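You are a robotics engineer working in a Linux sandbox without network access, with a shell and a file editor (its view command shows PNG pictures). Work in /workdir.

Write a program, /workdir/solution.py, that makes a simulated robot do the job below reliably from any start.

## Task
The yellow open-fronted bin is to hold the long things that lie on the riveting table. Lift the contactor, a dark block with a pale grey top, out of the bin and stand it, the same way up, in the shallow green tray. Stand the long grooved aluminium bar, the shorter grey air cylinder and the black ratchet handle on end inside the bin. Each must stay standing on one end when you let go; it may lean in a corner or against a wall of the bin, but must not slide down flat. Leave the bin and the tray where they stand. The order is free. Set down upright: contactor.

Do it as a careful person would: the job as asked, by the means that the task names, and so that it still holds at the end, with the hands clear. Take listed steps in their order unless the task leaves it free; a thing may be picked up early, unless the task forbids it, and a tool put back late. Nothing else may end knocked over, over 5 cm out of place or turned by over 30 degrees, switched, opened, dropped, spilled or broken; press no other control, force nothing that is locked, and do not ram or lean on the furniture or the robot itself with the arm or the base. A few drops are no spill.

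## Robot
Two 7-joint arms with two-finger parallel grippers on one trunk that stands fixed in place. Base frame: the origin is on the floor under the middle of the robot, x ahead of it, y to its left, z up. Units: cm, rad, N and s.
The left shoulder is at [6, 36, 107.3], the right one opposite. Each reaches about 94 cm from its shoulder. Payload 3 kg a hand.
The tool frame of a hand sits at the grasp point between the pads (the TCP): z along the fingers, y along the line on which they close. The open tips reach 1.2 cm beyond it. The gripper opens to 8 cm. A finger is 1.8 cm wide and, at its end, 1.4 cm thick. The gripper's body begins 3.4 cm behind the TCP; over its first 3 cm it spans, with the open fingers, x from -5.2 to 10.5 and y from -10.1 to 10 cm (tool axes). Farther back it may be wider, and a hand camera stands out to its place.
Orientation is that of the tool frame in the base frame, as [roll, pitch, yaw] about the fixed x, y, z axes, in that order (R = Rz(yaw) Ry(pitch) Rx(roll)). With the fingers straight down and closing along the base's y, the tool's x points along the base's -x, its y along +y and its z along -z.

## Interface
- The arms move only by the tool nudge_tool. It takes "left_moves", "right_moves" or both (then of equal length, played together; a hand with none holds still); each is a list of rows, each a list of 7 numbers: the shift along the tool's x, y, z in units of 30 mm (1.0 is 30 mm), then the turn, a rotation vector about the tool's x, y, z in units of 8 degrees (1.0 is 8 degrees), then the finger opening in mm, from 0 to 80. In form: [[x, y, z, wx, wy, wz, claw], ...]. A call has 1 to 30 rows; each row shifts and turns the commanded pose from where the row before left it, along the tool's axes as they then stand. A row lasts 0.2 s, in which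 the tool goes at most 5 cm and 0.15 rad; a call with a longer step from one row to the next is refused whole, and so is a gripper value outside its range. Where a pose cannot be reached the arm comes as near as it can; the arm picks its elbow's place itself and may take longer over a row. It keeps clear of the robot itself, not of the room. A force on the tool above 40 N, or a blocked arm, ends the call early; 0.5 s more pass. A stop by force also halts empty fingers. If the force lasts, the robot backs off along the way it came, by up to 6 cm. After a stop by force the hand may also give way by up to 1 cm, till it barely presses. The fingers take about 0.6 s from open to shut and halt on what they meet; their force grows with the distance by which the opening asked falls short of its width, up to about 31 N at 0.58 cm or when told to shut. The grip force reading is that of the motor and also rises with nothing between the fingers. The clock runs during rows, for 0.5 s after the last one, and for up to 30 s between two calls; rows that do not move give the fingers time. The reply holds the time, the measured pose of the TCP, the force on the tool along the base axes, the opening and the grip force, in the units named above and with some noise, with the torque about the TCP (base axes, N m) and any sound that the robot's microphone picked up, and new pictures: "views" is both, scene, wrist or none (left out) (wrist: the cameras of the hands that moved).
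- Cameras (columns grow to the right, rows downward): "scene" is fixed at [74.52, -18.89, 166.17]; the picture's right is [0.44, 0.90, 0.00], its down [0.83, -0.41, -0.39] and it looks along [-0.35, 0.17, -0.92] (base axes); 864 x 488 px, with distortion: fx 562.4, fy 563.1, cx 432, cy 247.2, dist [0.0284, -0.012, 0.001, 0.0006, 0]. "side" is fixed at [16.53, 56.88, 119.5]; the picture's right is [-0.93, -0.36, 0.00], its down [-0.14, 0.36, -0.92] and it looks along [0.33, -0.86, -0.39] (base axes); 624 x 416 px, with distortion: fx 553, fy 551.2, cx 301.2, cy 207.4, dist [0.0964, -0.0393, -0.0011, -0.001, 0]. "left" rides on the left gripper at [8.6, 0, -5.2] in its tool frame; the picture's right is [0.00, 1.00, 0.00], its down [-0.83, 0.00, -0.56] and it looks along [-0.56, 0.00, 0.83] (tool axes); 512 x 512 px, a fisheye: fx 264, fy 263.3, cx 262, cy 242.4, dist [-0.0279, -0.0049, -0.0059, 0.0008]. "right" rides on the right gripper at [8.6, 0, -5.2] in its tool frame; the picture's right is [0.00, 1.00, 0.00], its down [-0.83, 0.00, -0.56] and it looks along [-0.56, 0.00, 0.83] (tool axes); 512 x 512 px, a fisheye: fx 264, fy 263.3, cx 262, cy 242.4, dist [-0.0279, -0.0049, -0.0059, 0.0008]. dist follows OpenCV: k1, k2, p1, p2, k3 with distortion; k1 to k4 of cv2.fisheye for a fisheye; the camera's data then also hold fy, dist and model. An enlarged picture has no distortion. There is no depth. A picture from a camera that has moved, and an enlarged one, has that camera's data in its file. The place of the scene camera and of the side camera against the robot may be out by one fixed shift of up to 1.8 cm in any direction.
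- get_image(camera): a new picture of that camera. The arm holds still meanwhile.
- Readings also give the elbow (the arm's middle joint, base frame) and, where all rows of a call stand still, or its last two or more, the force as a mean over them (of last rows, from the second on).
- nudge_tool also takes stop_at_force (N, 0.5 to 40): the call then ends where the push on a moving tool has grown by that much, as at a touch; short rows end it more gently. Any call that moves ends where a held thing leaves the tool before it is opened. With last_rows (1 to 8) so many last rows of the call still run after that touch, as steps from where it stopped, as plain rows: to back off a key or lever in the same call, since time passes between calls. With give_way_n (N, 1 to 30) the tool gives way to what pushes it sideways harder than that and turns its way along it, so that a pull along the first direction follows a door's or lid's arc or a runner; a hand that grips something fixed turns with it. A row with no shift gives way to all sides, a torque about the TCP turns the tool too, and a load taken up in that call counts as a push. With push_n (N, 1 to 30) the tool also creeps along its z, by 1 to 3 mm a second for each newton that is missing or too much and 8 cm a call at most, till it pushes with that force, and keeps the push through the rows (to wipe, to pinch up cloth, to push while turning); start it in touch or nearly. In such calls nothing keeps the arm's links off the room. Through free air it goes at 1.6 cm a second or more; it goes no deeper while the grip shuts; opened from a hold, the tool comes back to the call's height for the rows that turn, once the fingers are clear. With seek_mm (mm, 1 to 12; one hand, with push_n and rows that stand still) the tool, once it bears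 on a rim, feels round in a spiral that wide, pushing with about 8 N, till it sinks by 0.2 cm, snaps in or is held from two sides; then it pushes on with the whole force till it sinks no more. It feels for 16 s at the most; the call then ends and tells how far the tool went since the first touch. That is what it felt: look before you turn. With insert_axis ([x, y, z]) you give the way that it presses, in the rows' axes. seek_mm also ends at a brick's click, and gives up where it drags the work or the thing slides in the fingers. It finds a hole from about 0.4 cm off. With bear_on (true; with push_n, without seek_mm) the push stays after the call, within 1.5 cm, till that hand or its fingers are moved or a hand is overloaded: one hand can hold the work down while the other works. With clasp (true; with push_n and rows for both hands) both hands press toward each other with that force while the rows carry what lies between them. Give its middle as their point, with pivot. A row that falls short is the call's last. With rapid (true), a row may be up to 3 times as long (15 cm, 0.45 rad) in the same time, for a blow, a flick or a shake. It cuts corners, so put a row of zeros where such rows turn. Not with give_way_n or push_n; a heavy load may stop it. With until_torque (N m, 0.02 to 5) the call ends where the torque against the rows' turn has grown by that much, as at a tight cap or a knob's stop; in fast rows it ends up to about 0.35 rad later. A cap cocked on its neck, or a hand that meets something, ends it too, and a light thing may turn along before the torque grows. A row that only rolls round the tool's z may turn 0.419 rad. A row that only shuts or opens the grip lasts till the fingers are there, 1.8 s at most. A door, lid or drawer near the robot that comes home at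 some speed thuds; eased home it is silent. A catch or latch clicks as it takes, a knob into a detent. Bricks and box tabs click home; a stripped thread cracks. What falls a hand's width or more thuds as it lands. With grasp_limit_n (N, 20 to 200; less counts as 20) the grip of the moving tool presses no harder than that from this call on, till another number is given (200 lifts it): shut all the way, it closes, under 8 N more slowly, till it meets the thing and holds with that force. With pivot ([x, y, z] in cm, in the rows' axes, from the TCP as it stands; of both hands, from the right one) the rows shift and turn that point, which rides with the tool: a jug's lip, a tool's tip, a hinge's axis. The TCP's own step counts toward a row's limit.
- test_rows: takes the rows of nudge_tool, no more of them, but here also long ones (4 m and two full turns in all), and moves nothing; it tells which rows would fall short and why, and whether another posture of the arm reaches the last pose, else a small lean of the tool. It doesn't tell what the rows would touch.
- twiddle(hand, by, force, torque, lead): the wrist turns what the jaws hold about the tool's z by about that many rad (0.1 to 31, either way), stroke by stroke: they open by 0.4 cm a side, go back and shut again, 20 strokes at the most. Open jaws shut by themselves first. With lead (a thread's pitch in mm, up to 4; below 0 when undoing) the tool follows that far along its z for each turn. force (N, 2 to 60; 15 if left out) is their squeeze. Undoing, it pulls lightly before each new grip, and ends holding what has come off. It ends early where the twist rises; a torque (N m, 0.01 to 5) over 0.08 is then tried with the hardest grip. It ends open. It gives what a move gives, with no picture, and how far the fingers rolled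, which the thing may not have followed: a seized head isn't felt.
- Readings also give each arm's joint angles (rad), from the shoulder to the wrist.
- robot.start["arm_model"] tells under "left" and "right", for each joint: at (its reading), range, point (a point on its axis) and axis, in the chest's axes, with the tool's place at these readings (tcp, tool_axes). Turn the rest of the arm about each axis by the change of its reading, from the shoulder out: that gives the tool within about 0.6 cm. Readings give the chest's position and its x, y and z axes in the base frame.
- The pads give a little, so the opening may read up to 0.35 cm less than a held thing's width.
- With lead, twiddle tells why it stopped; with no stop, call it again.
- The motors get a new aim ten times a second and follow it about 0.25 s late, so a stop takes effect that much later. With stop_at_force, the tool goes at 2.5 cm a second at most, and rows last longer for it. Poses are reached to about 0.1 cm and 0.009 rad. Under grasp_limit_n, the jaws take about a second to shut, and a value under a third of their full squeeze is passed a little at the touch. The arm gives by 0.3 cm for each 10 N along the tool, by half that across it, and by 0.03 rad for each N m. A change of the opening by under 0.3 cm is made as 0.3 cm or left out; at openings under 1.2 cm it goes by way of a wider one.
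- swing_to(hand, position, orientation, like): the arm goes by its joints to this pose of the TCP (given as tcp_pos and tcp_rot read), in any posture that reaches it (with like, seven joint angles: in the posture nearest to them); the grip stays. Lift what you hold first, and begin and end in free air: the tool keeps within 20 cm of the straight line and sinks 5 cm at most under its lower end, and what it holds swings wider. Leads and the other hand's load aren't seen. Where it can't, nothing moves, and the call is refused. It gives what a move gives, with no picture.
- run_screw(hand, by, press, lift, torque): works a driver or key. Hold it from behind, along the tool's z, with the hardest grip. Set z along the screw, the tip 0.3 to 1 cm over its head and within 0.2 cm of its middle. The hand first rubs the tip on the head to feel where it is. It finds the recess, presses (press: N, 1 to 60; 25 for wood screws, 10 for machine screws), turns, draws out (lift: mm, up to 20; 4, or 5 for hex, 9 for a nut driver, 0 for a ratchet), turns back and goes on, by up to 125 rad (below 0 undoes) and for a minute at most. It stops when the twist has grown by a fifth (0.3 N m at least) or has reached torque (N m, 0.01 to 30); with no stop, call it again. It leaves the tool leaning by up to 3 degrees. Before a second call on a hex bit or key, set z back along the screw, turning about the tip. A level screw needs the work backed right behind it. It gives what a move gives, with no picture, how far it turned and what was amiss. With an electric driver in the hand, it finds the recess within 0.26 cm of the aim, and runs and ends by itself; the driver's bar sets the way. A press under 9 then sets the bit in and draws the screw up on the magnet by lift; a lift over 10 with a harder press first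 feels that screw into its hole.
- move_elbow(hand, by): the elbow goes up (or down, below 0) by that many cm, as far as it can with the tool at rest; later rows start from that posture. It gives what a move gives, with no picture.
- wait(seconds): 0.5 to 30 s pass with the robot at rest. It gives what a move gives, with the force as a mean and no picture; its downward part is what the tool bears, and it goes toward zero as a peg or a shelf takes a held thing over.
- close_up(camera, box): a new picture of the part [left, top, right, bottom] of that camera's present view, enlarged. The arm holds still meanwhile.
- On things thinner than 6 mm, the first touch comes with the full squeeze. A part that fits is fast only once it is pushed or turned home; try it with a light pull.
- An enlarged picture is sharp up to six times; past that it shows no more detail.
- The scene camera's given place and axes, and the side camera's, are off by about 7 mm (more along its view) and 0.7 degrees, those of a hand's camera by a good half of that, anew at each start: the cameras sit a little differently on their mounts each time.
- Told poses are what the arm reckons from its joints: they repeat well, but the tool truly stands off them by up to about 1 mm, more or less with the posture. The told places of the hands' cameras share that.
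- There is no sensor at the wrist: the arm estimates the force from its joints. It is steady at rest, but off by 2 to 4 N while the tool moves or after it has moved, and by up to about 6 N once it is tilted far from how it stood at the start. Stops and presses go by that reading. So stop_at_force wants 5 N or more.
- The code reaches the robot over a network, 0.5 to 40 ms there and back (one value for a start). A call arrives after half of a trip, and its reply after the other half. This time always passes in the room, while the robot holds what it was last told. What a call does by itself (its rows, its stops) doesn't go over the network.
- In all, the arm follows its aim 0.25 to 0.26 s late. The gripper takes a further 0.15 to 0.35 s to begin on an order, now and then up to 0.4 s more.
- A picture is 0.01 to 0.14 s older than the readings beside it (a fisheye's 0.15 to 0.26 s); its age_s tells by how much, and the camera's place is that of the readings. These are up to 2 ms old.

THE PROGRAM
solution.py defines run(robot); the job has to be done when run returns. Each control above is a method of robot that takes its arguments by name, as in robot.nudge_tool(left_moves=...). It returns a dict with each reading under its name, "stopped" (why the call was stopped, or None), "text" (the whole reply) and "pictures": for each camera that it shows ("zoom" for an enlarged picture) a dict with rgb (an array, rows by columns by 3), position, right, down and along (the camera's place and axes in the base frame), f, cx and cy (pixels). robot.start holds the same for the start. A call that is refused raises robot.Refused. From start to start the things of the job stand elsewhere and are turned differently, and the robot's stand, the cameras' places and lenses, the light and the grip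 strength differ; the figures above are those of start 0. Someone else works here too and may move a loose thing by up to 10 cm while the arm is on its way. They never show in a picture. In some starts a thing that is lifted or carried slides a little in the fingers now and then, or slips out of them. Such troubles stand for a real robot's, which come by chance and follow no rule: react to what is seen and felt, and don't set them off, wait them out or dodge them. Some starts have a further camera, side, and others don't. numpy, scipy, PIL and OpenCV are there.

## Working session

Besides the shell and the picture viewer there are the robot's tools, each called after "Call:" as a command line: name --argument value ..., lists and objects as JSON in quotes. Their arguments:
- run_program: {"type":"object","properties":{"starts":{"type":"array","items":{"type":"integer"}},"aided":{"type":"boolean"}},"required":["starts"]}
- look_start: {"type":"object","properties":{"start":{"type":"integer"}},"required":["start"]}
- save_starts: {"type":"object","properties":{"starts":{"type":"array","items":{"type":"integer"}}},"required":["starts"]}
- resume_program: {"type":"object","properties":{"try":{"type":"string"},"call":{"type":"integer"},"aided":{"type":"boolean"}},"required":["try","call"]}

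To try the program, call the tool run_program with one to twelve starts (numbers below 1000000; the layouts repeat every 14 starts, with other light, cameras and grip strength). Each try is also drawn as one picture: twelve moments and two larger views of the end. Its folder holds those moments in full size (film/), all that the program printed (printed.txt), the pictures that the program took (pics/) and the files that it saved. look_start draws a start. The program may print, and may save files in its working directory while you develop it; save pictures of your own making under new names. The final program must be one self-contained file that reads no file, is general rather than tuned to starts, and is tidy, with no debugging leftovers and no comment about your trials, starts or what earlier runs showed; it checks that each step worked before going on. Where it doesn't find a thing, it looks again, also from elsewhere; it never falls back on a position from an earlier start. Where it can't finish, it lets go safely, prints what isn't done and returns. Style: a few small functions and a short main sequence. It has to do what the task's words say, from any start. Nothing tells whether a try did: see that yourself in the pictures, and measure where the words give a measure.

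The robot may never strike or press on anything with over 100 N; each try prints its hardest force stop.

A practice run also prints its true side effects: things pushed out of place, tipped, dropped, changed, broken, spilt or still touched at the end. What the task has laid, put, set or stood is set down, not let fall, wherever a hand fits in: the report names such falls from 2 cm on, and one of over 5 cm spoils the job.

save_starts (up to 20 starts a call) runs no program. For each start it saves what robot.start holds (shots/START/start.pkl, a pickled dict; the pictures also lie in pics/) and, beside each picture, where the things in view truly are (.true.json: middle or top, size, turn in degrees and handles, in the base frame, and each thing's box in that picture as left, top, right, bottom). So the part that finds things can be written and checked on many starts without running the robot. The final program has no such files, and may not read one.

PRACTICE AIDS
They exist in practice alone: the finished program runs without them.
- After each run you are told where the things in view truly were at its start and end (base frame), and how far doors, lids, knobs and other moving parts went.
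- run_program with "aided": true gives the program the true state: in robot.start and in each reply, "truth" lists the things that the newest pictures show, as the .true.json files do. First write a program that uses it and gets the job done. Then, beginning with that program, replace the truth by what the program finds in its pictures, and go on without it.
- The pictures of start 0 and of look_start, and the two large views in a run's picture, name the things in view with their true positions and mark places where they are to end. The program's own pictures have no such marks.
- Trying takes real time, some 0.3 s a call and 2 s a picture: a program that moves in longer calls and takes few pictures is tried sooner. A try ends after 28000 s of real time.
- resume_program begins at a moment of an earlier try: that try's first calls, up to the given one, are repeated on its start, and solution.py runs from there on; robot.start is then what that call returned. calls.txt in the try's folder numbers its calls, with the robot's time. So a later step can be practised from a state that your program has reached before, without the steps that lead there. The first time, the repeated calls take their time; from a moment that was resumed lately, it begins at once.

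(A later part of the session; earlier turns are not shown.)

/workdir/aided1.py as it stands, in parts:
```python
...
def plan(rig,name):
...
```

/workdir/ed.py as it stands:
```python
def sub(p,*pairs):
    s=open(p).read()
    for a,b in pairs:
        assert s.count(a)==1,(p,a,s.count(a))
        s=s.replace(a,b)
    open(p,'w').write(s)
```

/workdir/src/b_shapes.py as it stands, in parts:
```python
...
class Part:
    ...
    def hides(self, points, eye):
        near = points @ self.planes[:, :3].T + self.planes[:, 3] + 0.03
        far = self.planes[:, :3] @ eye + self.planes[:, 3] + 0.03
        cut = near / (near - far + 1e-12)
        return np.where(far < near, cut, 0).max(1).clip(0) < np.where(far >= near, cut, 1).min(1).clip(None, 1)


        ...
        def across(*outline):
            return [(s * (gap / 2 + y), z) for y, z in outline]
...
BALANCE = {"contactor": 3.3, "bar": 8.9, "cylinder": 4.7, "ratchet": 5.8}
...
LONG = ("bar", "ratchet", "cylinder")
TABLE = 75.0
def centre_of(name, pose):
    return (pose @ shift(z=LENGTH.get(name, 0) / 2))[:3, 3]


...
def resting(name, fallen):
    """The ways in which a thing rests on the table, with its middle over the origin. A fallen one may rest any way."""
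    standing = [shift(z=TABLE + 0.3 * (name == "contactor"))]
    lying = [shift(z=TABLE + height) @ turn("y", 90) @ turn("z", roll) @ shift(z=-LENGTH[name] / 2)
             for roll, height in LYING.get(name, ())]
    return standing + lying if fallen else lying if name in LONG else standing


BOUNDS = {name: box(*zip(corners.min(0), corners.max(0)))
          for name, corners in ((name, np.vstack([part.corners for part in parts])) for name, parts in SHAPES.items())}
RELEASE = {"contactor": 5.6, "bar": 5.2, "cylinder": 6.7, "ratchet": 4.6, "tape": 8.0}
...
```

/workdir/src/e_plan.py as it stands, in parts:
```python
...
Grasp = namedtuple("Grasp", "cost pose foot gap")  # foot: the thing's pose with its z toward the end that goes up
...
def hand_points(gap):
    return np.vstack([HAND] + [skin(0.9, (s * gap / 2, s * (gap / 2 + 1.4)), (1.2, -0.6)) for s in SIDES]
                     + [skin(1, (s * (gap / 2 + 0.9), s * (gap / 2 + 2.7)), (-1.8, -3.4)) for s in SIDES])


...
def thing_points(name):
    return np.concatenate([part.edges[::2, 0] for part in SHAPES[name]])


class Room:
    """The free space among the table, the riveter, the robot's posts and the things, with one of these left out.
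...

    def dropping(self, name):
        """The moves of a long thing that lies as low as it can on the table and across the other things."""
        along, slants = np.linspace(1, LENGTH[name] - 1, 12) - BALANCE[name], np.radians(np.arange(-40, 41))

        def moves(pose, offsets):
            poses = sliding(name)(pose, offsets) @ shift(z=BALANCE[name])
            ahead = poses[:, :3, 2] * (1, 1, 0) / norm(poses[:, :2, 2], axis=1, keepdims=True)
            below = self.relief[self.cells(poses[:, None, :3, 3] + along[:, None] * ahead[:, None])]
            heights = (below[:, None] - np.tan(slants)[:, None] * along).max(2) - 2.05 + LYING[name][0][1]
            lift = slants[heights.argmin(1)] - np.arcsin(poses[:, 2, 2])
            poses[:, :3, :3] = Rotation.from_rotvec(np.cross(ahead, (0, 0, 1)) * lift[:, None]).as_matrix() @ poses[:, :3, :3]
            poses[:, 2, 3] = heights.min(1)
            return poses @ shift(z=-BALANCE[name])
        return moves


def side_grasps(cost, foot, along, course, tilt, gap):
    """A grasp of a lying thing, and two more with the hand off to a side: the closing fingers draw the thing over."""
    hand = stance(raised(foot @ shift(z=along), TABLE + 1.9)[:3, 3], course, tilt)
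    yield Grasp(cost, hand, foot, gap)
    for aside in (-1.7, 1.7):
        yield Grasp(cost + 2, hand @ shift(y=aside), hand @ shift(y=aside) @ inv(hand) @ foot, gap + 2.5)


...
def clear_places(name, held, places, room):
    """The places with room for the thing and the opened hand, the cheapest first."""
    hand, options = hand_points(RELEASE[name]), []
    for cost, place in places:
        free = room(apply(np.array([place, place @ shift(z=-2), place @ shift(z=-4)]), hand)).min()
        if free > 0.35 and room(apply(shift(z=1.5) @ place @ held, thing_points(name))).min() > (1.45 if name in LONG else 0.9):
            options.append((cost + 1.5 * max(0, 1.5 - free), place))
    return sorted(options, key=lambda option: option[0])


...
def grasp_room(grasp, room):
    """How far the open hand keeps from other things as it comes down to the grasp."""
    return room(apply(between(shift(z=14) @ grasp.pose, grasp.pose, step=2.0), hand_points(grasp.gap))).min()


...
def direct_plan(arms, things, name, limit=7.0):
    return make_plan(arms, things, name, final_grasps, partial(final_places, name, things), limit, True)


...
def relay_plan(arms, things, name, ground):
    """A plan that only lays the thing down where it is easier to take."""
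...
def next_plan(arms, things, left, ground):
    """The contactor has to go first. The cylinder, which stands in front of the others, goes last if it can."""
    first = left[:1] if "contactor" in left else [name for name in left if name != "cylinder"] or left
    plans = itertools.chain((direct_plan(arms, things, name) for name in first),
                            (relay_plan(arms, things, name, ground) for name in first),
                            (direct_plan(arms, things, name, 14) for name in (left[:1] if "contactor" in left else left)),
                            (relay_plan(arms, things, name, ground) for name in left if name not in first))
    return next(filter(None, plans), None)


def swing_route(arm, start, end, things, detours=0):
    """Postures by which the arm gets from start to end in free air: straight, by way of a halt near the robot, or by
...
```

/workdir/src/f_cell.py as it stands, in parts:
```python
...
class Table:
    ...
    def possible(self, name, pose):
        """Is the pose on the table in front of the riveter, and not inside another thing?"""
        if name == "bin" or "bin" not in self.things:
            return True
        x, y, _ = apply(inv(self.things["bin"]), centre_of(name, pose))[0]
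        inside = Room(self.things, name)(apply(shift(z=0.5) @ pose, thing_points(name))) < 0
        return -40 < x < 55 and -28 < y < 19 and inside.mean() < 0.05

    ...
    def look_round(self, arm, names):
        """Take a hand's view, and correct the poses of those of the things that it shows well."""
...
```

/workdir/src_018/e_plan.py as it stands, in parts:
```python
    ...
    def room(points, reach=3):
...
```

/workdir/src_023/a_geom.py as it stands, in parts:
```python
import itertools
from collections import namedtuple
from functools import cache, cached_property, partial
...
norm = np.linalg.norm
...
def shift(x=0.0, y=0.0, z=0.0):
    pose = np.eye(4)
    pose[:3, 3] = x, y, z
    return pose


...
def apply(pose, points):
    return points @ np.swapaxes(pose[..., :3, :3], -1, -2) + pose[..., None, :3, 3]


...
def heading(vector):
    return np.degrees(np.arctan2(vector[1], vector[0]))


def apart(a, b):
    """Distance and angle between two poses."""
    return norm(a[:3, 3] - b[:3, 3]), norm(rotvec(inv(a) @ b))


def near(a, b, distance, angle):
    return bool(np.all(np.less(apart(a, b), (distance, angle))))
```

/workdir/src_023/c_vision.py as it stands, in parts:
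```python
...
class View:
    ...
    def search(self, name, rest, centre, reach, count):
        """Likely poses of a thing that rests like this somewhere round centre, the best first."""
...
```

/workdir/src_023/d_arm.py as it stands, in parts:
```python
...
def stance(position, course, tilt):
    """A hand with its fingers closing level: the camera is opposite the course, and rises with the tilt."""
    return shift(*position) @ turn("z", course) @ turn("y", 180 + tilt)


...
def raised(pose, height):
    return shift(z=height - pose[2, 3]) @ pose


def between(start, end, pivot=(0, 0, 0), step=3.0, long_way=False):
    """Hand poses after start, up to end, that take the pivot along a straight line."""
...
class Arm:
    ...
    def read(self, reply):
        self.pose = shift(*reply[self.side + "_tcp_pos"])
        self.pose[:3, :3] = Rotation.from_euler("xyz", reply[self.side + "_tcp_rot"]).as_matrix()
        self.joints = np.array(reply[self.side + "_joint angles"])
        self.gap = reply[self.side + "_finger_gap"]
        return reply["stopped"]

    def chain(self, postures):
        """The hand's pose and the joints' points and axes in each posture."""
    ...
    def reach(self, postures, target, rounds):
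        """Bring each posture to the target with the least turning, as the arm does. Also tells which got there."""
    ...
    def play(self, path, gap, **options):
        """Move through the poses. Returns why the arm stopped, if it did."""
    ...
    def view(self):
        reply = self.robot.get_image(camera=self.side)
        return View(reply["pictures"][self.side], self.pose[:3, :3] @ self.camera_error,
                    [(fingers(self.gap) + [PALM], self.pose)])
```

```bash
cd /workdir && cat src/f_cell.py src/g_job.py
```

```text
# ---------------------------------------------------------------- what lies where

SURE = {"bin": 0.5, "tray": 0.5, "tape": 0.9, "contactor": 0.55, "bar": 0.72, "cylinder": 0.56, "ratchet": 0.68}
ORDER = ("contactor", *LONG)


def travel(arms, arm, posture, things):
    """Take the empty hand to the posture while the other arm waits at home."""
    for mover, goal in [(other, other.home) for other in arms if other is not arm] + [(arm, posture)]:
        route = [] if abs(mover.joints - goal).max() < 0.03 else swing_route(mover, mover.joints, goal, things, 300)
        if route is None:
            raise Trouble("there is no free way for the arm")
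        for halt in route:
            mover.swing(halt)


class Table:
    """The poses of the things, as far as they have been seen."""

    def __init__(self, robot, arms):
        self.robot, self.arms = robot, arms
        self.things, self.seen_from = {}, {}
        self.placed, self.fallen, self.sought, self.mistakes = set(), set(), set(), []
        self.scene_error = self.ground = self.tape_spot = None

    def others(self, name):
        return [(SHAPES[other], pose) for other, pose in self.things.items() if other != name]

    def forget(self, name, fallen=False):
        """Have the thing sought again. One that has fallen may have pushed others, above all the light tape."""
        self.mistakes += [] if fallen else [(name, centre_of(name, self.things[name]))]
        self.fallen |= {name} if fallen else set()
        self.placed.discard(name)
        del self.things[name]
        if fallen:
            self.seen_from = dict.fromkeys(self.seen_from, np.inf)
            tape = self.things.pop("tape", None)
            self.tape_spot = tape[:3, 3] if self.tape_spot is None and tape is not None else self.tape_spot

    def tape_astray(self):
        return self.tape_spot is not None and "tape" in self.things and norm(self.things["tape"][:3, 3] - self.tape_spot) > 3.5

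    def possible(self, name, pose):
        """Is the pose on the table in front of the riveter, and not inside another thing?"""
        if name == "bin" or "bin" not in self.things:
            return True
        x, y, _ = apply(inv(self.things["bin"]), centre_of(name, pose))[0]
        inside = Room(self.things, name)(apply(shift(z=0.5) @ pose, thing_points(name))) < 0
        return -40 < x < 55 and -28 < y < 19 and inside.mean() < 0.05

    def doubt(self, name, pose):
        """What speaks against a pose: it turns a known thing end for end on the spot, or a near look showed nothing there."""
        if name in self.things:
            old = self.things[name]
            return 0.2 * (pose[:3, 2] @ old[:3, 2] < 0.5 and norm(centre_of(name, pose) - centre_of(name, old)) < 4)
        return 0.25 * sum(other == name and norm(centre_of(name, pose) - spot) < 4 for other, spot in self.mistakes)

    def locate(self, view, name, centre, reach):
        """The pose of a thing that rests somewhere round the centre, or None."""
        known = [self.things[name]] if name in self.things else []
        guesses = known + [pose for rest in resting(name, name in self.fallen)
                           for pose in view.search(name, rest, centre, reach, 3 + reach // 10) if self.possible(name, pose)]
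        best, limit = None, SURE[name]
        for guess in guesses:
            score, pose = view.fit(SHAPES[name], TINTS[name], guess, sliding(name), 0.9, self.others(name))
            score -= self.doubt(name, pose)
            if score > limit and (guess is guesses[0] or self.possible(name, pose)):
                best, limit = pose, score
        return best

    def view_over(self, spot):
        """A hand's view from above the spot, or None if no hand gets there."""
        for course, arm in itertools.product((0, -45, 45, -90), sorted(self.arms, key=lambda arm: -arm.sign * spot[1])):
            postures = arm.postures(hover(arm, stance((*spot[:2], TABLE), course, 0)))
            for posture in sorted(postures, key=lambda option: norm(option - arm.ready))[:6]:
                if swing_route(arm, arm.joints, posture, self.things) and swing_route(arm, posture, arm.home, self.things):
                    travel(self.arms, arm, posture, self.things)
                    return arm.view()

    def overviews(self):
        """Views of the whole table: the fixed camera's first, then the hands' from several places."""
        travel(self.arms, self.arms[0], self.arms[0].home, self.things)
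        error = np.zeros(3) if self.scene_error is None else self.scene_error
        yield View(self.robot.get_image(camera="scene")["pictures"]["scene"], error)
        yield from filter(None, map(self.view_over, ((40, 10), (32, -14))))
        if "bin" in self.things:
            spots = apply(self.things["bin"], np.array([(0, -4, 0), (20, -8, 0), (-16, -4, 0), (32, 4, 0)]))
            yield from filter(None, map(self.view_over, spots))

    def find_missing(self):
        """Look, from one place after another, for the things whose pose is not known."""
        views = self.overviews()
        while set(SHAPES) - set(self.things) - self.sought and (view := next(views, None)):
            for name in [name for name in SHAPES if name not in self.things]:
                pose = self.locate(view, name, (58, 0), 42)
                if pose is not None:
                    self.things[name], self.seen_from[name] = pose, np.inf
        if not {"bin", "tray"} <= set(self.things):
            raise Trouble("the bin or the tray is not to be seen")
        self.sought = set(SHAPES) - set(self.things)
        if self.ground is None:
            self.ground = np.vstack([apply(pose, BOUNDS[name].corners) if name in ("bin", "tray") else centre_of(name, pose)
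                                     for name, pose in self.things.items()])[:, :2]

    def review(self, view, name):
        """Correct a thing's pose from a hand's view, if that is nearer than those before or shows it elsewhere."""
        old = self.things[name]
        pose = self.locate(view, name, centre_of(name, old), 12)
        if pose is None:
            return False
        if name == "bin" and self.scene_error is None:
            self.scene_error = (pose - old)[:3, 3]
            self.ground = self.ground + self.scene_error[:2]
            self.things.update({other: shift(*self.scene_error) @ place for other, place in self.things.items()
                                if self.seen_from[other] == np.inf})
        distance = norm(centre_of(name, pose) - view.eye)
        if distance < self.seen_from[name] or name in ORDER or norm((pose - old)[:3, 3]) > 1.5:
            self.things[name], self.seen_from[name] = pose, distance
        return True

    def look_round(self, arm, names):
        """Take a hand's view, and correct the poses of those of the things that it shows well."""
        view = arm.view()
        for name in [name for name in self.things if name in names and name not in self.placed]:
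            corners = apply(self.things[name], BOUNDS[name].corners)
            hidden = PALM.hides(apply(inv(arm.pose), corners), apply(inv(arm.pose), view.eye)[0])
            if view.shows(corners).all() and not hidden.any() and norm(corners.mean(0) - view.eye) < 42:
                self.review(view, name)
        return view

    def look_closer(self, names):
        """Look from nearby at one of the things that were only seen from afar. False if there is none."""
        for name in names:
            view = self.seen_from[name] == np.inf and self.view_over(centre_of(name, self.things[name]))
            if view:
                if not self.review(view, name):
                    self.forget(name)
                return True
        return False

    def stands(self, view, name):
        """Does the view show the thing where it was set down?"""
        return view.fit(SHAPES[name], TINTS[name], self.things[name], sliding(name), 0.7, self.others(name))[0] > 0.3

    def confirm(self, names, views):
        """Go through the views till each of the things has been seen standing where it was set down."""
        while names and (view := next(views, None)):
            names = [name for name in names if not self.stands(view, name)]
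        for name in names:
            self.forget(name, fallen=True)
        if names:
            raise Trouble(f"the {names[0]} did not stay as it was set down")

    def in_hand(self, view, arm, name, held):
        """The held thing's pose in the hand: as before, unless the view shows that it has swung."""
        foot = apply(arm.pose @ held, np.array([(0, 0, 1.0)]))
        if name not in LONG or any(part.hides(apply(inv(pose), foot), apply(inv(pose), view.eye)[0])[0]
                                   for parts, pose in self.others(name) for part in parts):
            return held
        moves, fits = slipping(arm.pose), []
        for angle, slide in itertools.product((0, 10, -10, 22, -22, -35, -48, -62), (0, -1.8)):
            guess = moves(arm.pose @ held, np.array([(angle / 7, 0, slide)]))[0]
            score, pose = view.fit(SHAPES[name], TINTS[name], guess, moves, 1.0, self.others(name))
            now = inv(arm.pose) @ pose
            angle, slide = rotvec(now @ inv(held))[1], (inv(held) - inv(now))[2, 3]
            fits.append((score - min(0.02 * abs(angle), 0.3) - 0.08 * abs(slide), angle))
        score, angle = max(fits)
        return held if score < 0.45 or abs(angle) < 0.55 * TIPPING[name] else turn("y", angle) @ held


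# ---------------------------------------------------------------- the job

def pick(table, plan):
    """Come down on the thing, looking again on the way, and grip it. Returns its pose in the hand."""
    name, arm = plan.name, plan.arm
    arm.tried.append(plan.grasp.pose)
    travel(table.arms, arm, plan.posture, table.things)
    arm.grip(plan.grasp.gap)
    for height in (10, 4, 0):
        if not table.review(table.look_round(arm, set(SHAPES) - {name} if height == 10 else ()), name):
            table.forget(name)
            raise Trouble(f"the {name} is not where it was")
        grasp = min((grasp for grasp in plan.grasps(name, table.things[name]) if grasp.cost == plan.grasp.cost),
                    key=lambda grasp: sum(apart(grasp.pose, plan.grasp.pose)), default=None)
        if not grasp or not near(grasp.pose, plan.grasp.pose, 3, 8) or grasp_room(grasp, Room(table.things, name)) < 0.2:
            raise Trouble(f"the {name} has to be taken another way")
        arm.move(shift(z=height) @ grasp.pose, grasp.gap, **({} if height == 10 else {"stop_at_force": 12}))
    arm.grip(0)
    if not 0.6 < arm.gap < RELEASE[name] - 1:
        raise Trouble(f"the fingers missed the {name}")
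    if table.review(arm.view(), name) and norm(centre_of(name, table.things[name]) - centre_of(name, grasp.foot)) > 2:
        raise Trouble(f"the fingers hold the {name} in the wrong place")
    return inv(grasp.pose) @ grasp.foot


def check_hold(table, arm, name, held):
    """Make sure that the thing is still in the hand, and see how it sits there and where the bin and the tray are."""
    arm.play([arm.pose], 0)
    if arm.gap < 0.6:
        table.forget(name, fallen=True)
        raise Trouble(f"the {name} slipped out")
    table.things[name] = arm.pose @ held
    return table.in_hand(table.look_round(arm, ("bin", "tray")), arm, name, held)


def touch_down(arm, place):
    """Lower the held thing till it bears on something. True if that is the floor of the place: the thing may have
    slid down in the fingers, but a touch above the expected height has to be felt twice."""
    if arm.play(between(arm.pose, raised(place, min(arm.pose[2, 3], place[2, 3] + 3.2)), step=1.0), 0, stop_at_force=10):
        return False
    for _ in range(4):
        before = arm.pose[2, 3]
        if not arm.play(between(arm.pose, shift(z=-0.9) @ place, step=0.15), 0, stop_at_force=6) or arm.gap < 0.6:
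            return False
        if arm.pose[2, 3] < place[2, 3] + 0.6 or before - arm.pose[2, 3] < 0.4:
            return True
    return False


def carry_along(table, plan, way, held, trail):
    """Follow the way, with a look shortly before its end and at its end. Returns the thing's pose in the hand, and
    whether it has come to above its place: None if the way has to be planned anew."""
    arm, before = plan.arm, dict(table.things)
    for stage in filter(len, (way.carry[:-10], way.carry[-10:])):
        stopped = arm.play(stage, 0)
        trail += list(stage[:np.argmin([sum(apart(pose, arm.pose)) for pose in stage]) + 1])
        now = check_hold(table, arm, plan.name, held)
        if now is not held or not all(near(before[name], table.things[name], 0.7, 3) for name in ("bin", "tray")):
            return now, None
        if stopped:
            return held, False
    return held, True


def set_down(table, plan, held):
    """Carry the thing to its place and stand it there. If that fails, take it back along the way it came."""
    name, arm, trail, failed = plan.name, plan.arm, [plan.arm.pose], []
    for _ in range(6):
        room = Room(table.things, name, lenient=True)
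        places = [goal for goal in plan.places(held) if not any(near(goal[1], other, 1, 9) for other in failed)]
        goals = clear_places(name, held, leaning(name, held, places), room)
        way = best_way(arm, arm.joints[None], np.zeros(1), name, arm.pose, held, goals, room)
        if way is None:
            break
        held, arrived = carry_along(table, plan, way, held, trail)
        if arrived is None:
            continue
        landed = arrived and touch_down(arm, way.place)
        held, before = check_hold(table, arm, name, held), held
        if landed and held is before:
            table.things[name] = min(places, key=lambda goal: sum(apart(goal[1], way.place)))[1] @ held
            return
        failed += [] if landed else [way.place]
    arm.play(through(arm.pose, *trail[::-1]), 0, stop_at_force=10)
    table.forget(name, fallen=True)
    raise Trouble(f"the {name} could not be set down in its place")


def let_go(table, plan):
    """Open the fingers, draw back and see that the thing stays as it was set down."""
    name, arm, gap = plan.name, plan.arm, RELEASE[plan.name]
    way = leaving(arm, arm.pose, name)
    arm.grip(gap)
    arm.play(way[:8], gap)
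    view = arm.view()
    table.placed |= {name} if plan.final else set()
    arm.move(way[-1], gap)
    table.confirm([name], itertools.chain([view], table.overviews()))


def back_off(arm):
    """Open the hand and lift it clear."""
    if arm.pose[2, 3] < HOVER - 1:
        gap = max(arm.gap, 5.5)
        arm.grip(gap)
        arm.play(through(arm.pose, shift(z=min(10, HOVER - arm.pose[2, 3])) @ arm.pose, hover(arm, arm.pose)), gap)


def work_on(table):
    """Do the next step of the job. False when none is left that can be done."""
    table.find_missing()
    left = [name for name in ORDER if name in table.things and name not in table.placed]
    plan = next_plan(table.arms, table.things, left, table.ground)
    plan = plan or table.tape_astray() and restoring_plan(table.arms, table.things, table.tape_spot)
    if not plan:
        return table.look_closer(left)
    set_down(table, plan, pick(table, plan))
    let_go(table, plan)
    return True


def run(robot):
    arms = [Arm(robot, side) for side in ("left", "right")]
    table = Table(robot, arms)
    for _ in range(30):
        try:
            if not work_on(table):
                table.confirm(table.placed, table.overviews())
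                travel(arms, arms[0], arms[0].home, table.things)
                break
        except (Trouble, robot.Refused) as trouble:
            print("Starting the step again:", trouble)
            for arm in arms:
                back_off(arm)
    for name in ORDER:
        if name not in table.placed:
            print(f"Not done: the {name} is not seen standing in its place")
    if table.tape_astray():
        print("Not done: the tape was knocked aside and could not be put back")
```

```bash
cd /workdir && python3 - <<'EOF'
import re
p='src/e_plan.py'
s=open(p).read()
a=s.index('    def dropping(self, name):')
b=s.index('def side_grasps')
s=s[:a].rstrip()+'\n\n\n'+s[b:]
open(p,'w').write(s)
EOF
awk 'length>120{print FILENAME":"FNR": "length": "$0}' src/[a-y]_*.py; cat ed.py; cat src/z_dev.py; python3 -m pyflakes --version; python3 -m pycodestyle --version
```

```text
src/c_vision.py:44: 127:     point, step, side, weight, across, stress = (values[seen] for values in (point, step, side * tone, weight, across, stress))
src/c_vision.py:73: 123:         return np.float32(np.stack([camera["f"] * u + camera["cx"], camera.get("fy", camera["f"]) * v + camera["cy"]], -1))
src/d_arm.py:50: 125:         self.home, self.ready = (self.reach(self.joints[None], stance((x, y * self.sign, 108), yaw * self.sign, 0), 40)[0][0]
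src/d_arm.py:76: 121:             step = (effect @ np.linalg.solve(effect.swapaxes(1, 2) @ effect + 1e-3 * np.eye(6), miss[..., None]))[..., 0]
src/d_arm.py:101: 127:             strain = np.maximum(strain, np.where(there & (slack > 0.09 - 0.06 * room.lenient), 0.3 / slack.clip(0.01), np.inf))
src/e_plan.py:10: 123: END_GRIPS = {"bar": ((0, 15.6, 44), (0.6, 15.6, 33), (1, 16.3, 46), (1.2, 15.6, 22)),  # cost, distance from the foot, tilt
src/e_plan.py:59: 122:             free = np.minimum(free, np.maximum(np.hypot(points[:, 0] - x, points[:, 1] - y) - radius, points[:, 2] - top))
src/e_plan.py:108: 128:         yield from side_grasps(abs(tilt) / 40 + abs(off) / 2, pose, BALANCE[name] + off, heading(pose[:3, 2]) + flip, tilt, 5.5)
src/e_plan.py:116: 127:         yield Grasp(cost + yaw % 180 / 60, pose @ stance((0, 0, along), yaw, tilt), pose, RELEASE[name] + 0.4 + yaw % 180 / 90)
src/e_plan.py:196: 126:     poses[:, :3, 3] = np.c_[np.interp(gone, marks, line[:, 0]), np.interp(gone, marks, line[:, 1]), np.full(len(gone), TABLE)]
src/e_plan.py:216: 128:         if free > 0.35 and room(apply(shift(z=1.5) @ place @ held, thing_points(name))).min() > (1.45 if name in LONG else 0.9):
src/e_plan.py:292: 124:                 spots.append((min(yaw, 360 - yaw) / 90 + apart(pose, things[name])[0] / 25 - min(free, 3) / 2, pose, grasp))
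src/e_plan.py:326: 122:                             (direct_plan(arms, things, name, 14) for name in (left[:1] if "contactor" in left else left)),
src/f_cell.py:43: 127:         return self.tape_spot is not None and "tape" in self.things and norm(self.things["tape"][:3, 3] - self.tape_spot) > 3.5
src/f_cell.py:54: 126:         """What speaks against a pose: it turns a known thing end for end on the spot, or a near look showed nothing there."""
src/f_cell.py:64: 124:                            for pose in view.search(name, rest, centre, reach, 3 + reach // 10) if self.possible(name, pose)]
src/f_cell.py:78: 123:                 if swing_route(arm, arm.joints, posture, self.things) and swing_route(arm, posture, arm.home, self.things):
src/f_cell.py:104: 124:             self.ground = np.vstack([apply(pose, BOUNDS[name].corners) if name in ("bin", "tray") else centre_of(name, pose)
src/g_job.py:17: 121:         if not grasp or not near(grasp.pose, plan.grasp.pose, 3, 8) or grasp_room(grasp, Room(table.things, name)) < 0.2:
src/g_job.py:41: 121:     if arm.play(between(arm.pose, raised(place, min(arm.pose[2, 3], place[2, 3] + 3.2)), step=1.0), 0, stop_at_force=10):
def sub(p,*pairs):
    s=open(p).read()
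    for a,b in pairs:
        assert s.count(a)==1,(p,a,s.count(a))
        s=s.replace(a,b)
    open(p,'w').write(s)


import pickle, time, traceback, builtins
_LOG=open('log.txt','w'); _T0=time.time(); _S={'truth':{}, 'rec':[], 'time':0, 'pic':0,'n':0,'calls':[]}
def print(*a): _LOG.write(f"[{_S['time']:5.0f} {time.time()-_T0:4.0f}] "+' '.join(map(str,a))+'\n'); _LOG.flush()
_N={'stacking bin':'bin','finished parts tray':'tray','contactor':'contactor','profile offcut':'bar','air cylinder':'cylinder','ratchet handle':'ratchet','insulating tape':'tape'}
def _err(n,pose):
    t=_S['truth'].get(n)
    if t is None or pose is None: return ''
    c=centre_of(n,pose); d=(c-t['centre'])[:2 if n not in LENGTH else 3].round(1)
    yaw=(heading(pose[:3,2 if n in LONG else 0])-t['yaw']+90)%180-90
    return f"err{d.tolist()} yaw{yaw:.1f} tilt{t['tilt']}"+(f" est{np.degrees(np.arcsin(np.clip(pose[2,2],-1,1))):.0f}" if n in LONG and t['tilt']>5 else '')
class _Robot:
    def __init__(s,r): s.r=r; s.start=r.start; s.Refused=r.Refused; s.take(r.start)
    def take(s,r):
        _S['time']=r.get('time',_S['time'])
        if r.get('pictures'): _S['truth']={_N[t['name']]:t for t in r.get('truth') or [] if t['name'] in _N and 'centre' in t}
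    def __getattr__(s,k):
        def f(**kw):
            r=getattr(s.r,k)(**kw); s.take(r)
            if k=='get_image': _S['pic']+=1; _S['calls'].append(_S['n'])
            _S['n']+=1
            if r.get('stopped'): 'force on the tool changed' in r['stopped'] or print('   stop:',k,r['stopped'][:70],[r.get(h+'_tcp_pos') for h in ('left','right') if h+'_moves' in kw])
            for l in r['text'].split('\n'):
                if 'sound' in l or 'hear' in l or 'out of reach' in l: print('   text:',l[:160])
            if k=='swing_to':
                d=abs(np.array(r[kw['hand']+'_joint angles'])-kw['like']).max()
                if d>.2: print('   swing off',round(d,2))
            return r
        return f
def _wrap(obj,name,after):
    f=getattr(obj,name) if not isinstance(obj,dict) else obj[name]
    def g(*a,**k):
        r=f(*a,**k); after(r,*a); return r
    if isinstance(obj,dict): obj[name]=g
    else: setattr(obj,name,g)
_F=[]
_wrap(View,'fit',lambda r,v,parts,*a:_F.append(r))
def _loc(r,c,view,n,*a):
    F=sorted(_F,key=lambda f:-f[0]); _F.clear()
    far=[f for f in F if norm(centre_of(n,f[1])-centre_of(n,F[0][1]))>1.2]
    print(f"  p{_S['pic']} locate {n} {'ok' if r is not None else 'NO'} {F[0][0] if F else 0:.2f}/{far[0][0] if far else 0:.2f} d{norm(centre_of(n,F[0][1])-view.eye) if F else 0:.0f}",_err(n,F[0][1] if F else None))
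_wrap(Table,'locate',_loc)
def _held(r,c,view,arm,n,held):
    F=list(_F); _F.clear(); o=''
    for f in ([F[0],max(F,key=lambda f:f[0])] if F else []):
        now=inv(arm.pose)@f[1]; o+=f' {f[0]:.2f} a{rotvec(now@inv(held))[1]:.1f} s{(inv(held)-inv(now))[2,3]:.1f} |'
    print(f"  p{_S['pic']} held {n}{o}",'CHANGED' if r is not held else '',f'gap{arm.gap} z{(arm.pose@r)[2,3]-TABLE:.1f}',_err(n,arm.pose@r))
_wrap(Table,'in_hand',_held)
_wrap(globals(),'next_plan',lambda p,*a:print('PLAN',p and (p.name,p.arm.side,'final' if p.final else 'RELAY',round(p.grasp.cost,1),p.posture.round(1).tolist())))
_wrap(globals(),'restoring_plan',lambda p,*a:p and print('PLAN RESTORE',p.arm.side,p.cost))
_wrap(globals(),'pick',lambda r,c,p:print('  picked gap',p.arm.gap,'q',p.arm.joints.round(1).tolist()))
def _st(r,c,view,n):
    print(f"  p{_S['pic']} stands",n,r,round(_F[-1][0],2),_err(n,c.things.get(n))); _F.clear()
_wrap(Table,'stands',_st)
_wrap(globals(),'touch_down',lambda r,a,p:print('  touch',r,round(a.pose[2,3]-p[2,3],2)))
_wrap(globals(),'best_way',lambda r,a,ps,st,n,start,held,*x:r and a.gap<4.8 and len(ps)==1 and print('  way',len(r.carry),'top',round((r.carry@held)[:,2,3].max()-TABLE,1),'at',(inv(_S['cell'].things['bin'])@r.place@held)[:2,3].round(1)))
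_wrap(Arm,'calibrate',lambda r,a,p:(print('cal',a.side,a.camera_error.round(2),round(_F[-1][0],2)),_F.clear()))
_wrap(Arm,'play',lambda r,a,path,gap:r=='the arm fell short' and print('   SHORT',np.round(apart(a.pose,path[-1]),1),a.joints.round(2).tolist()))
_view=Arm.view
def _v(a):
    v=_view(a); _S['rec'].append(dict(pic=_S['pic'],cam={k:x for k,x in v.camera.items() if k!='rgb'},eye=v.eye,pose=a.pose,q=a.joints,gap=a.gap,side=a.side,truth=_S['truth'],things=dict(_S['cell'].things),done=set(_S['cell'].placed))); return v
Arm.view=_v
_wrap(Table,'__init__',lambda r,c,*a:_S.update(cell=c))
_run=run
def run(robot):
    try: _run(_Robot(robot))
    except Exception: print(traceback.format_exc())
    print('END'); pickle.dump(_S['rec'],open('rec.pkl','wb'))
python3.13: No module named pyflakes
python3.13: No module named pycodestyle
```

```bash
cd /workdir && python3 - <<'EOF'
from ed import sub
sub('src/a_geom.py',
('import itertools\n','''"""Stand the contactor in the tray, then stand the bar, the ratchet handle and the air cylinder on end in the bin.

Things are found by laying the edges of their shapes over the pictures. A lying thing is gripped aslant near one end,
raised on its foot, carried low into the bin and lowered till it bears on the floor. Each step is checked by sight and
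by the fingers, and is begun again from what is seen if it went wrong.
"""
import itertools
'''))
sub('src/b_shapes.py',
('''        near = points @ self.planes[:, :3].T + self.planes[:, 3] + 0.03
        far = self.planes[:, :3] @ eye + self.planes[:, 3] + 0.03
        cut = near / (near - far + 1e-12)
        return np.where(far < near, cut, 0).max(1).clip(0) < np.where(far >= near, cut, 1).min(1).clip(None, 1)
''','''        """Does the piece lie between each point and the eye?"""
        here = points @ self.planes[:, :3].T + self.planes[:, 3] + 0.03
        there = self.planes[:, :3] @ eye + self.planes[:, 3] + 0.03
        cut = here / (here - there + 1e-12)
        return np.where(there < here, cut, 0).max(1).clip(0) < np.where(there >= here, cut, 1).min(1).clip(None, 1)
'''))
sub('src/c_vision.py',
('''    point, step, side, weight, across, stress = (values[seen] for values in (point, step, side * tone, weight, across, stress))
    alike = (across @ across.T / (np.outer(weight, weight) + 1e-9)) ** 2 @ weight
    return point, step, side, stress * weight * np.sqrt(weight.sum() / (alike + 3))
''','''    across, weight = across[seen], weight[seen]
    alike = (across @ across.T / (np.outer(weight, weight) + 1e-9)) ** 2 @ weight
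    return point[seen], step[seen], (side * tone)[seen], stress[seen] * weight * np.sqrt(weight.sum() / (alike + 3))
'''),
('''        return np.float32(np.stack([camera["f"] * u + camera["cx"], camera.get("fy", camera["f"]) * v + camera["cy"]], -1))
''','''        focal = camera["f"], camera.get("fy", camera["f"])
        return np.float32(np.stack([u, v], -1) * focal + (camera["cx"], camera["cy"]))
'''))
sub('src/d_arm.py',
('''        self.home, self.ready = (self.reach(self.joints[None], stance((x, y * self.sign, 108), yaw * self.sign, 0), 40)[0][0]
                                 for x, y, yaw in ((33, 52, 30), (38, 10, -40)))
''','''        self.home, self.ready = self.halt(33, 52, 30), self.halt(38, 10, -40)

    def halt(self, ahead, aside, course):
        """A posture with the hand high over the table's level."""
        return self.reach(self.joints[None], stance((ahead, aside * self.sign, 108), course * self.sign, 0), 40)[0][0]
'''),
('''            step = (effect @ np.linalg.solve(effect.swapaxes(1, 2) @ effect + 1e-3 * np.eye(6), miss[..., None]))[..., 0]
''','''            damped = effect.swapaxes(1, 2) @ effect + 1e-3 * np.eye(6)
            step = (effect @ np.linalg.solve(damped, miss[..., None]))[..., 0]
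'''),
('''            strain = np.maximum(strain, np.where(there & (slack > 0.09 - 0.06 * room.lenient), 0.3 / slack.clip(0.01), np.inf))
''','''            able = there & (slack > (0.03 if room.lenient else 0.09))
            strain = np.maximum(strain, np.where(able, 0.3 / slack.clip(0.01), np.inf))
'''))
sub('src/e_plan.py',
('''END_GRIPS = {"bar": ((0, 15.6, 44), (0.6, 15.6, 33), (1, 16.3, 46), (1.2, 15.6, 22)),  # cost, distance from the foot, tilt
''','''# Each grip: its cost, its distance from the foot, the hand's tilt.
END_GRIPS = {"bar": ((0, 15.6, 44), (0.6, 15.6, 33), (1, 16.3, 46), (1.2, 15.6, 22)),
'''),
('''            free = np.minimum(free, np.maximum(np.hypot(points[:, 0] - x, points[:, 1] - y) - radius, points[:, 2] - top))
''','''            free = np.minimum(free, np.maximum(norm(points[:, :2] - (x, y), axis=1) - radius, points[:, 2] - top))
'''),
('''        yield from side_grasps(abs(tilt) / 40 + abs(off) / 2, pose, BALANCE[name] + off, heading(pose[:3, 2]) + flip, tilt, 5.5)
''','''        cost = abs(tilt) / 40 + abs(off) / 2
        yield from side_grasps(cost, pose, BALANCE[name] + off, heading(pose[:3, 2]) + flip, tilt, 5.5)
'''),
('''        yield Grasp(cost + yaw % 180 / 60, pose @ stance((0, 0, along), yaw, tilt), pose, RELEASE[name] + 0.4 + yaw % 180 / 90)
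''','''        across = yaw % 180 / 90
        yield Grasp(cost + 1.5 * across, pose @ stance((0, 0, along), yaw, tilt), pose, RELEASE[name] + 0.4 + across)
'''),
('''    poses[:, :3, 3] = np.c_[np.interp(gone, marks, line[:, 0]), np.interp(gone, marks, line[:, 1]), np.full(len(gone), TABLE)]
    poses[:, :3, 3] -= poses[:, :3, :3] @ foot
''','''    feet = np.c_[np.interp(gone, marks, line[:, 0]), np.interp(gone, marks, line[:, 1]), np.full(len(gone), TABLE)]
    poses[:, :3, 3] = feet - poses[:, :3, :3] @ foot
'''),
('''    hand, options = hand_points(RELEASE[name]), []
''','''    hand, load, options = hand_points(RELEASE[name]), apply(held, thing_points(name)), []
'''),
('''        if free > 0.35 and room(apply(shift(z=1.5) @ place @ held, thing_points(name))).min() > (1.45 if name in LONG else 0.9):
''','''        if free > 0.35 and room(apply(shift(z=1.5) @ place, load)).min() > (1.45 if name in LONG else 0.9):
'''),
('''                spots.append((min(yaw, 360 - yaw) / 90 + apart(pose, things[name])[0] / 25 - min(free, 3) / 2, pose, grasp))
    spots.sort(key=lambda spot: spot[0])
    tried = []
    for cost, pose, _ in spots:
''','''                spots.append((min(yaw, 360 - yaw) / 90 + apart(pose, things[name])[0] / 25 - min(free, 3) / 2, pose))
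    tried = []
    for cost, pose in sorted(spots, key=lambda spot: spot[0]):
'''),
('''    first = left[:1] if "contactor" in left else [name for name in left if name != "cylinder"] or left
    plans = itertools.chain((direct_plan(arms, things, name) for name in first),
                            (relay_plan(arms, things, name, ground) for name in first),
                            (direct_plan(arms, things, name, 14) for name in (left[:1] if "contactor" in left else left)),
''','''    due = left[:1] if "contactor" in left else left
    first = [name for name in due if name != "cylinder"] or due
    plans = itertools.chain((direct_plan(arms, things, name) for name in first),
                            (relay_plan(arms, things, name, ground) for name in first),
                            (direct_plan(arms, things, name, 14) for name in due),
'''))
sub('src/f_cell.py',
('''        return self.tape_spot is not None and "tape" in self.things and norm(self.things["tape"][:3, 3] - self.tape_spot) > 3.5
''','''        tape = self.things.get("tape")
        return tape is not None and self.tape_spot is not None and norm(tape[:3, 3] - self.tape_spot) > 3.5
'''),
('''        """What speaks against a pose: it turns a known thing end for end on the spot, or a near look showed nothing there."""
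''','''        """What speaks against a pose: it turns a known thing end for end, or a near look showed nothing there."""
'''),
('''        guesses = known + [pose for rest in resting(name, name in self.fallen)
                           for pose in view.search(name, rest, centre, reach, 3 + reach // 10) if self.possible(name, pose)]
''','''        guesses = known + [pose for rest in resting(name, name in self.fallen)
                           for pose in view.search(name, rest, centre, reach, 3 + reach // 10)
                           if self.possible(name, pose)]
'''),
('''                if swing_route(arm, arm.joints, posture, self.things) and swing_route(arm, posture, arm.home, self.things):
''','''                if all(swing_route(arm, *ends, self.things) for ends in ((arm.joints, posture), (posture, arm.home))):
'''),
('''            self.ground = np.vstack([apply(pose, BOUNDS[name].corners) if name in ("bin", "tray") else centre_of(name, pose)
                                     for name, pose in self.things.items()])[:, :2]
''','''            self.ground = np.vstack([apply(pose, BOUNDS[name].corners) if name in FIXED else centre_of(name, pose)
                                     for name, pose in self.things.items()])[:, :2]
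'''),
('''        if not {"bin", "tray"} <= set(self.things):
''','''        if not all(name in self.things for name in FIXED):
'''),
('''ORDER = ("contactor", *LONG)
''','''FIXED = ("bin", "tray")
ORDER = ("contactor", *LONG)
'''))
sub('src/g_job.py',
('''        if not grasp or not near(grasp.pose, plan.grasp.pose, 3, 8) or grasp_room(grasp, Room(table.things, name)) < 0.2:
''','''        room = Room(table.things, name)
        if not grasp or not near(grasp.pose, plan.grasp.pose, 3, 8) or grasp_room(grasp, room) < 0.2:
'''),
('''table.look_round(arm, ("bin", "tray"))''','''table.look_round(arm, FIXED)'''),
('''for name in ("bin", "tray")):''','''for name in FIXED):'''),
('''    if arm.play(between(arm.pose, raised(place, min(arm.pose[2, 3], place[2, 3] + 3.2)), step=1.0), 0, stop_at_force=10):
''','''    above = raised(place, min(arm.pose[2, 3], place[2, 3] + 3.2))
    if arm.play(between(arm.pose, above, step=1.0), 0, stop_at_force=10):
'''),
('range(30):\n        try','range(45):\n        try'))
EOF
awk 'length>120{print FILENAME":"FNR": "length": "$0}' src/[a-y]_*.py; ./build.sh dev; cat sm.sh; ls runs | tail -12
```

```text
1216 solution.py
#!/bin/bash
# only the notable lines of logs
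for d in "$@"; do echo "== $d $(tail -1 $d/log.txt)"; grep -E "again|stop:|text:|SHORT|CHANGED|False|None|Not done|Trace|Error|RELAY|swing off|locate (cont|bar|cyl|rat)[a-z]* NO|touch True (0\.[5-9]|[1-9]|-0\.[5-9])" $d/log.txt | sed -E 's/^\[ *([0-9]+) +[0-9]+\] +/\1 /; s/ tilt(0|90)$//; s/nudge_tool stopped in //; s/; the comman//; s/Starting the step again/AGAIN/; s/, \[[-0-9., ]+\]\)$/)/' | cut -c1-140; done
021_start10
022_start0
023_start10
023_start21
023_start27
023_start29
023_start3
023_start30
023_start32
023_start34
023_start37
023_start40
```

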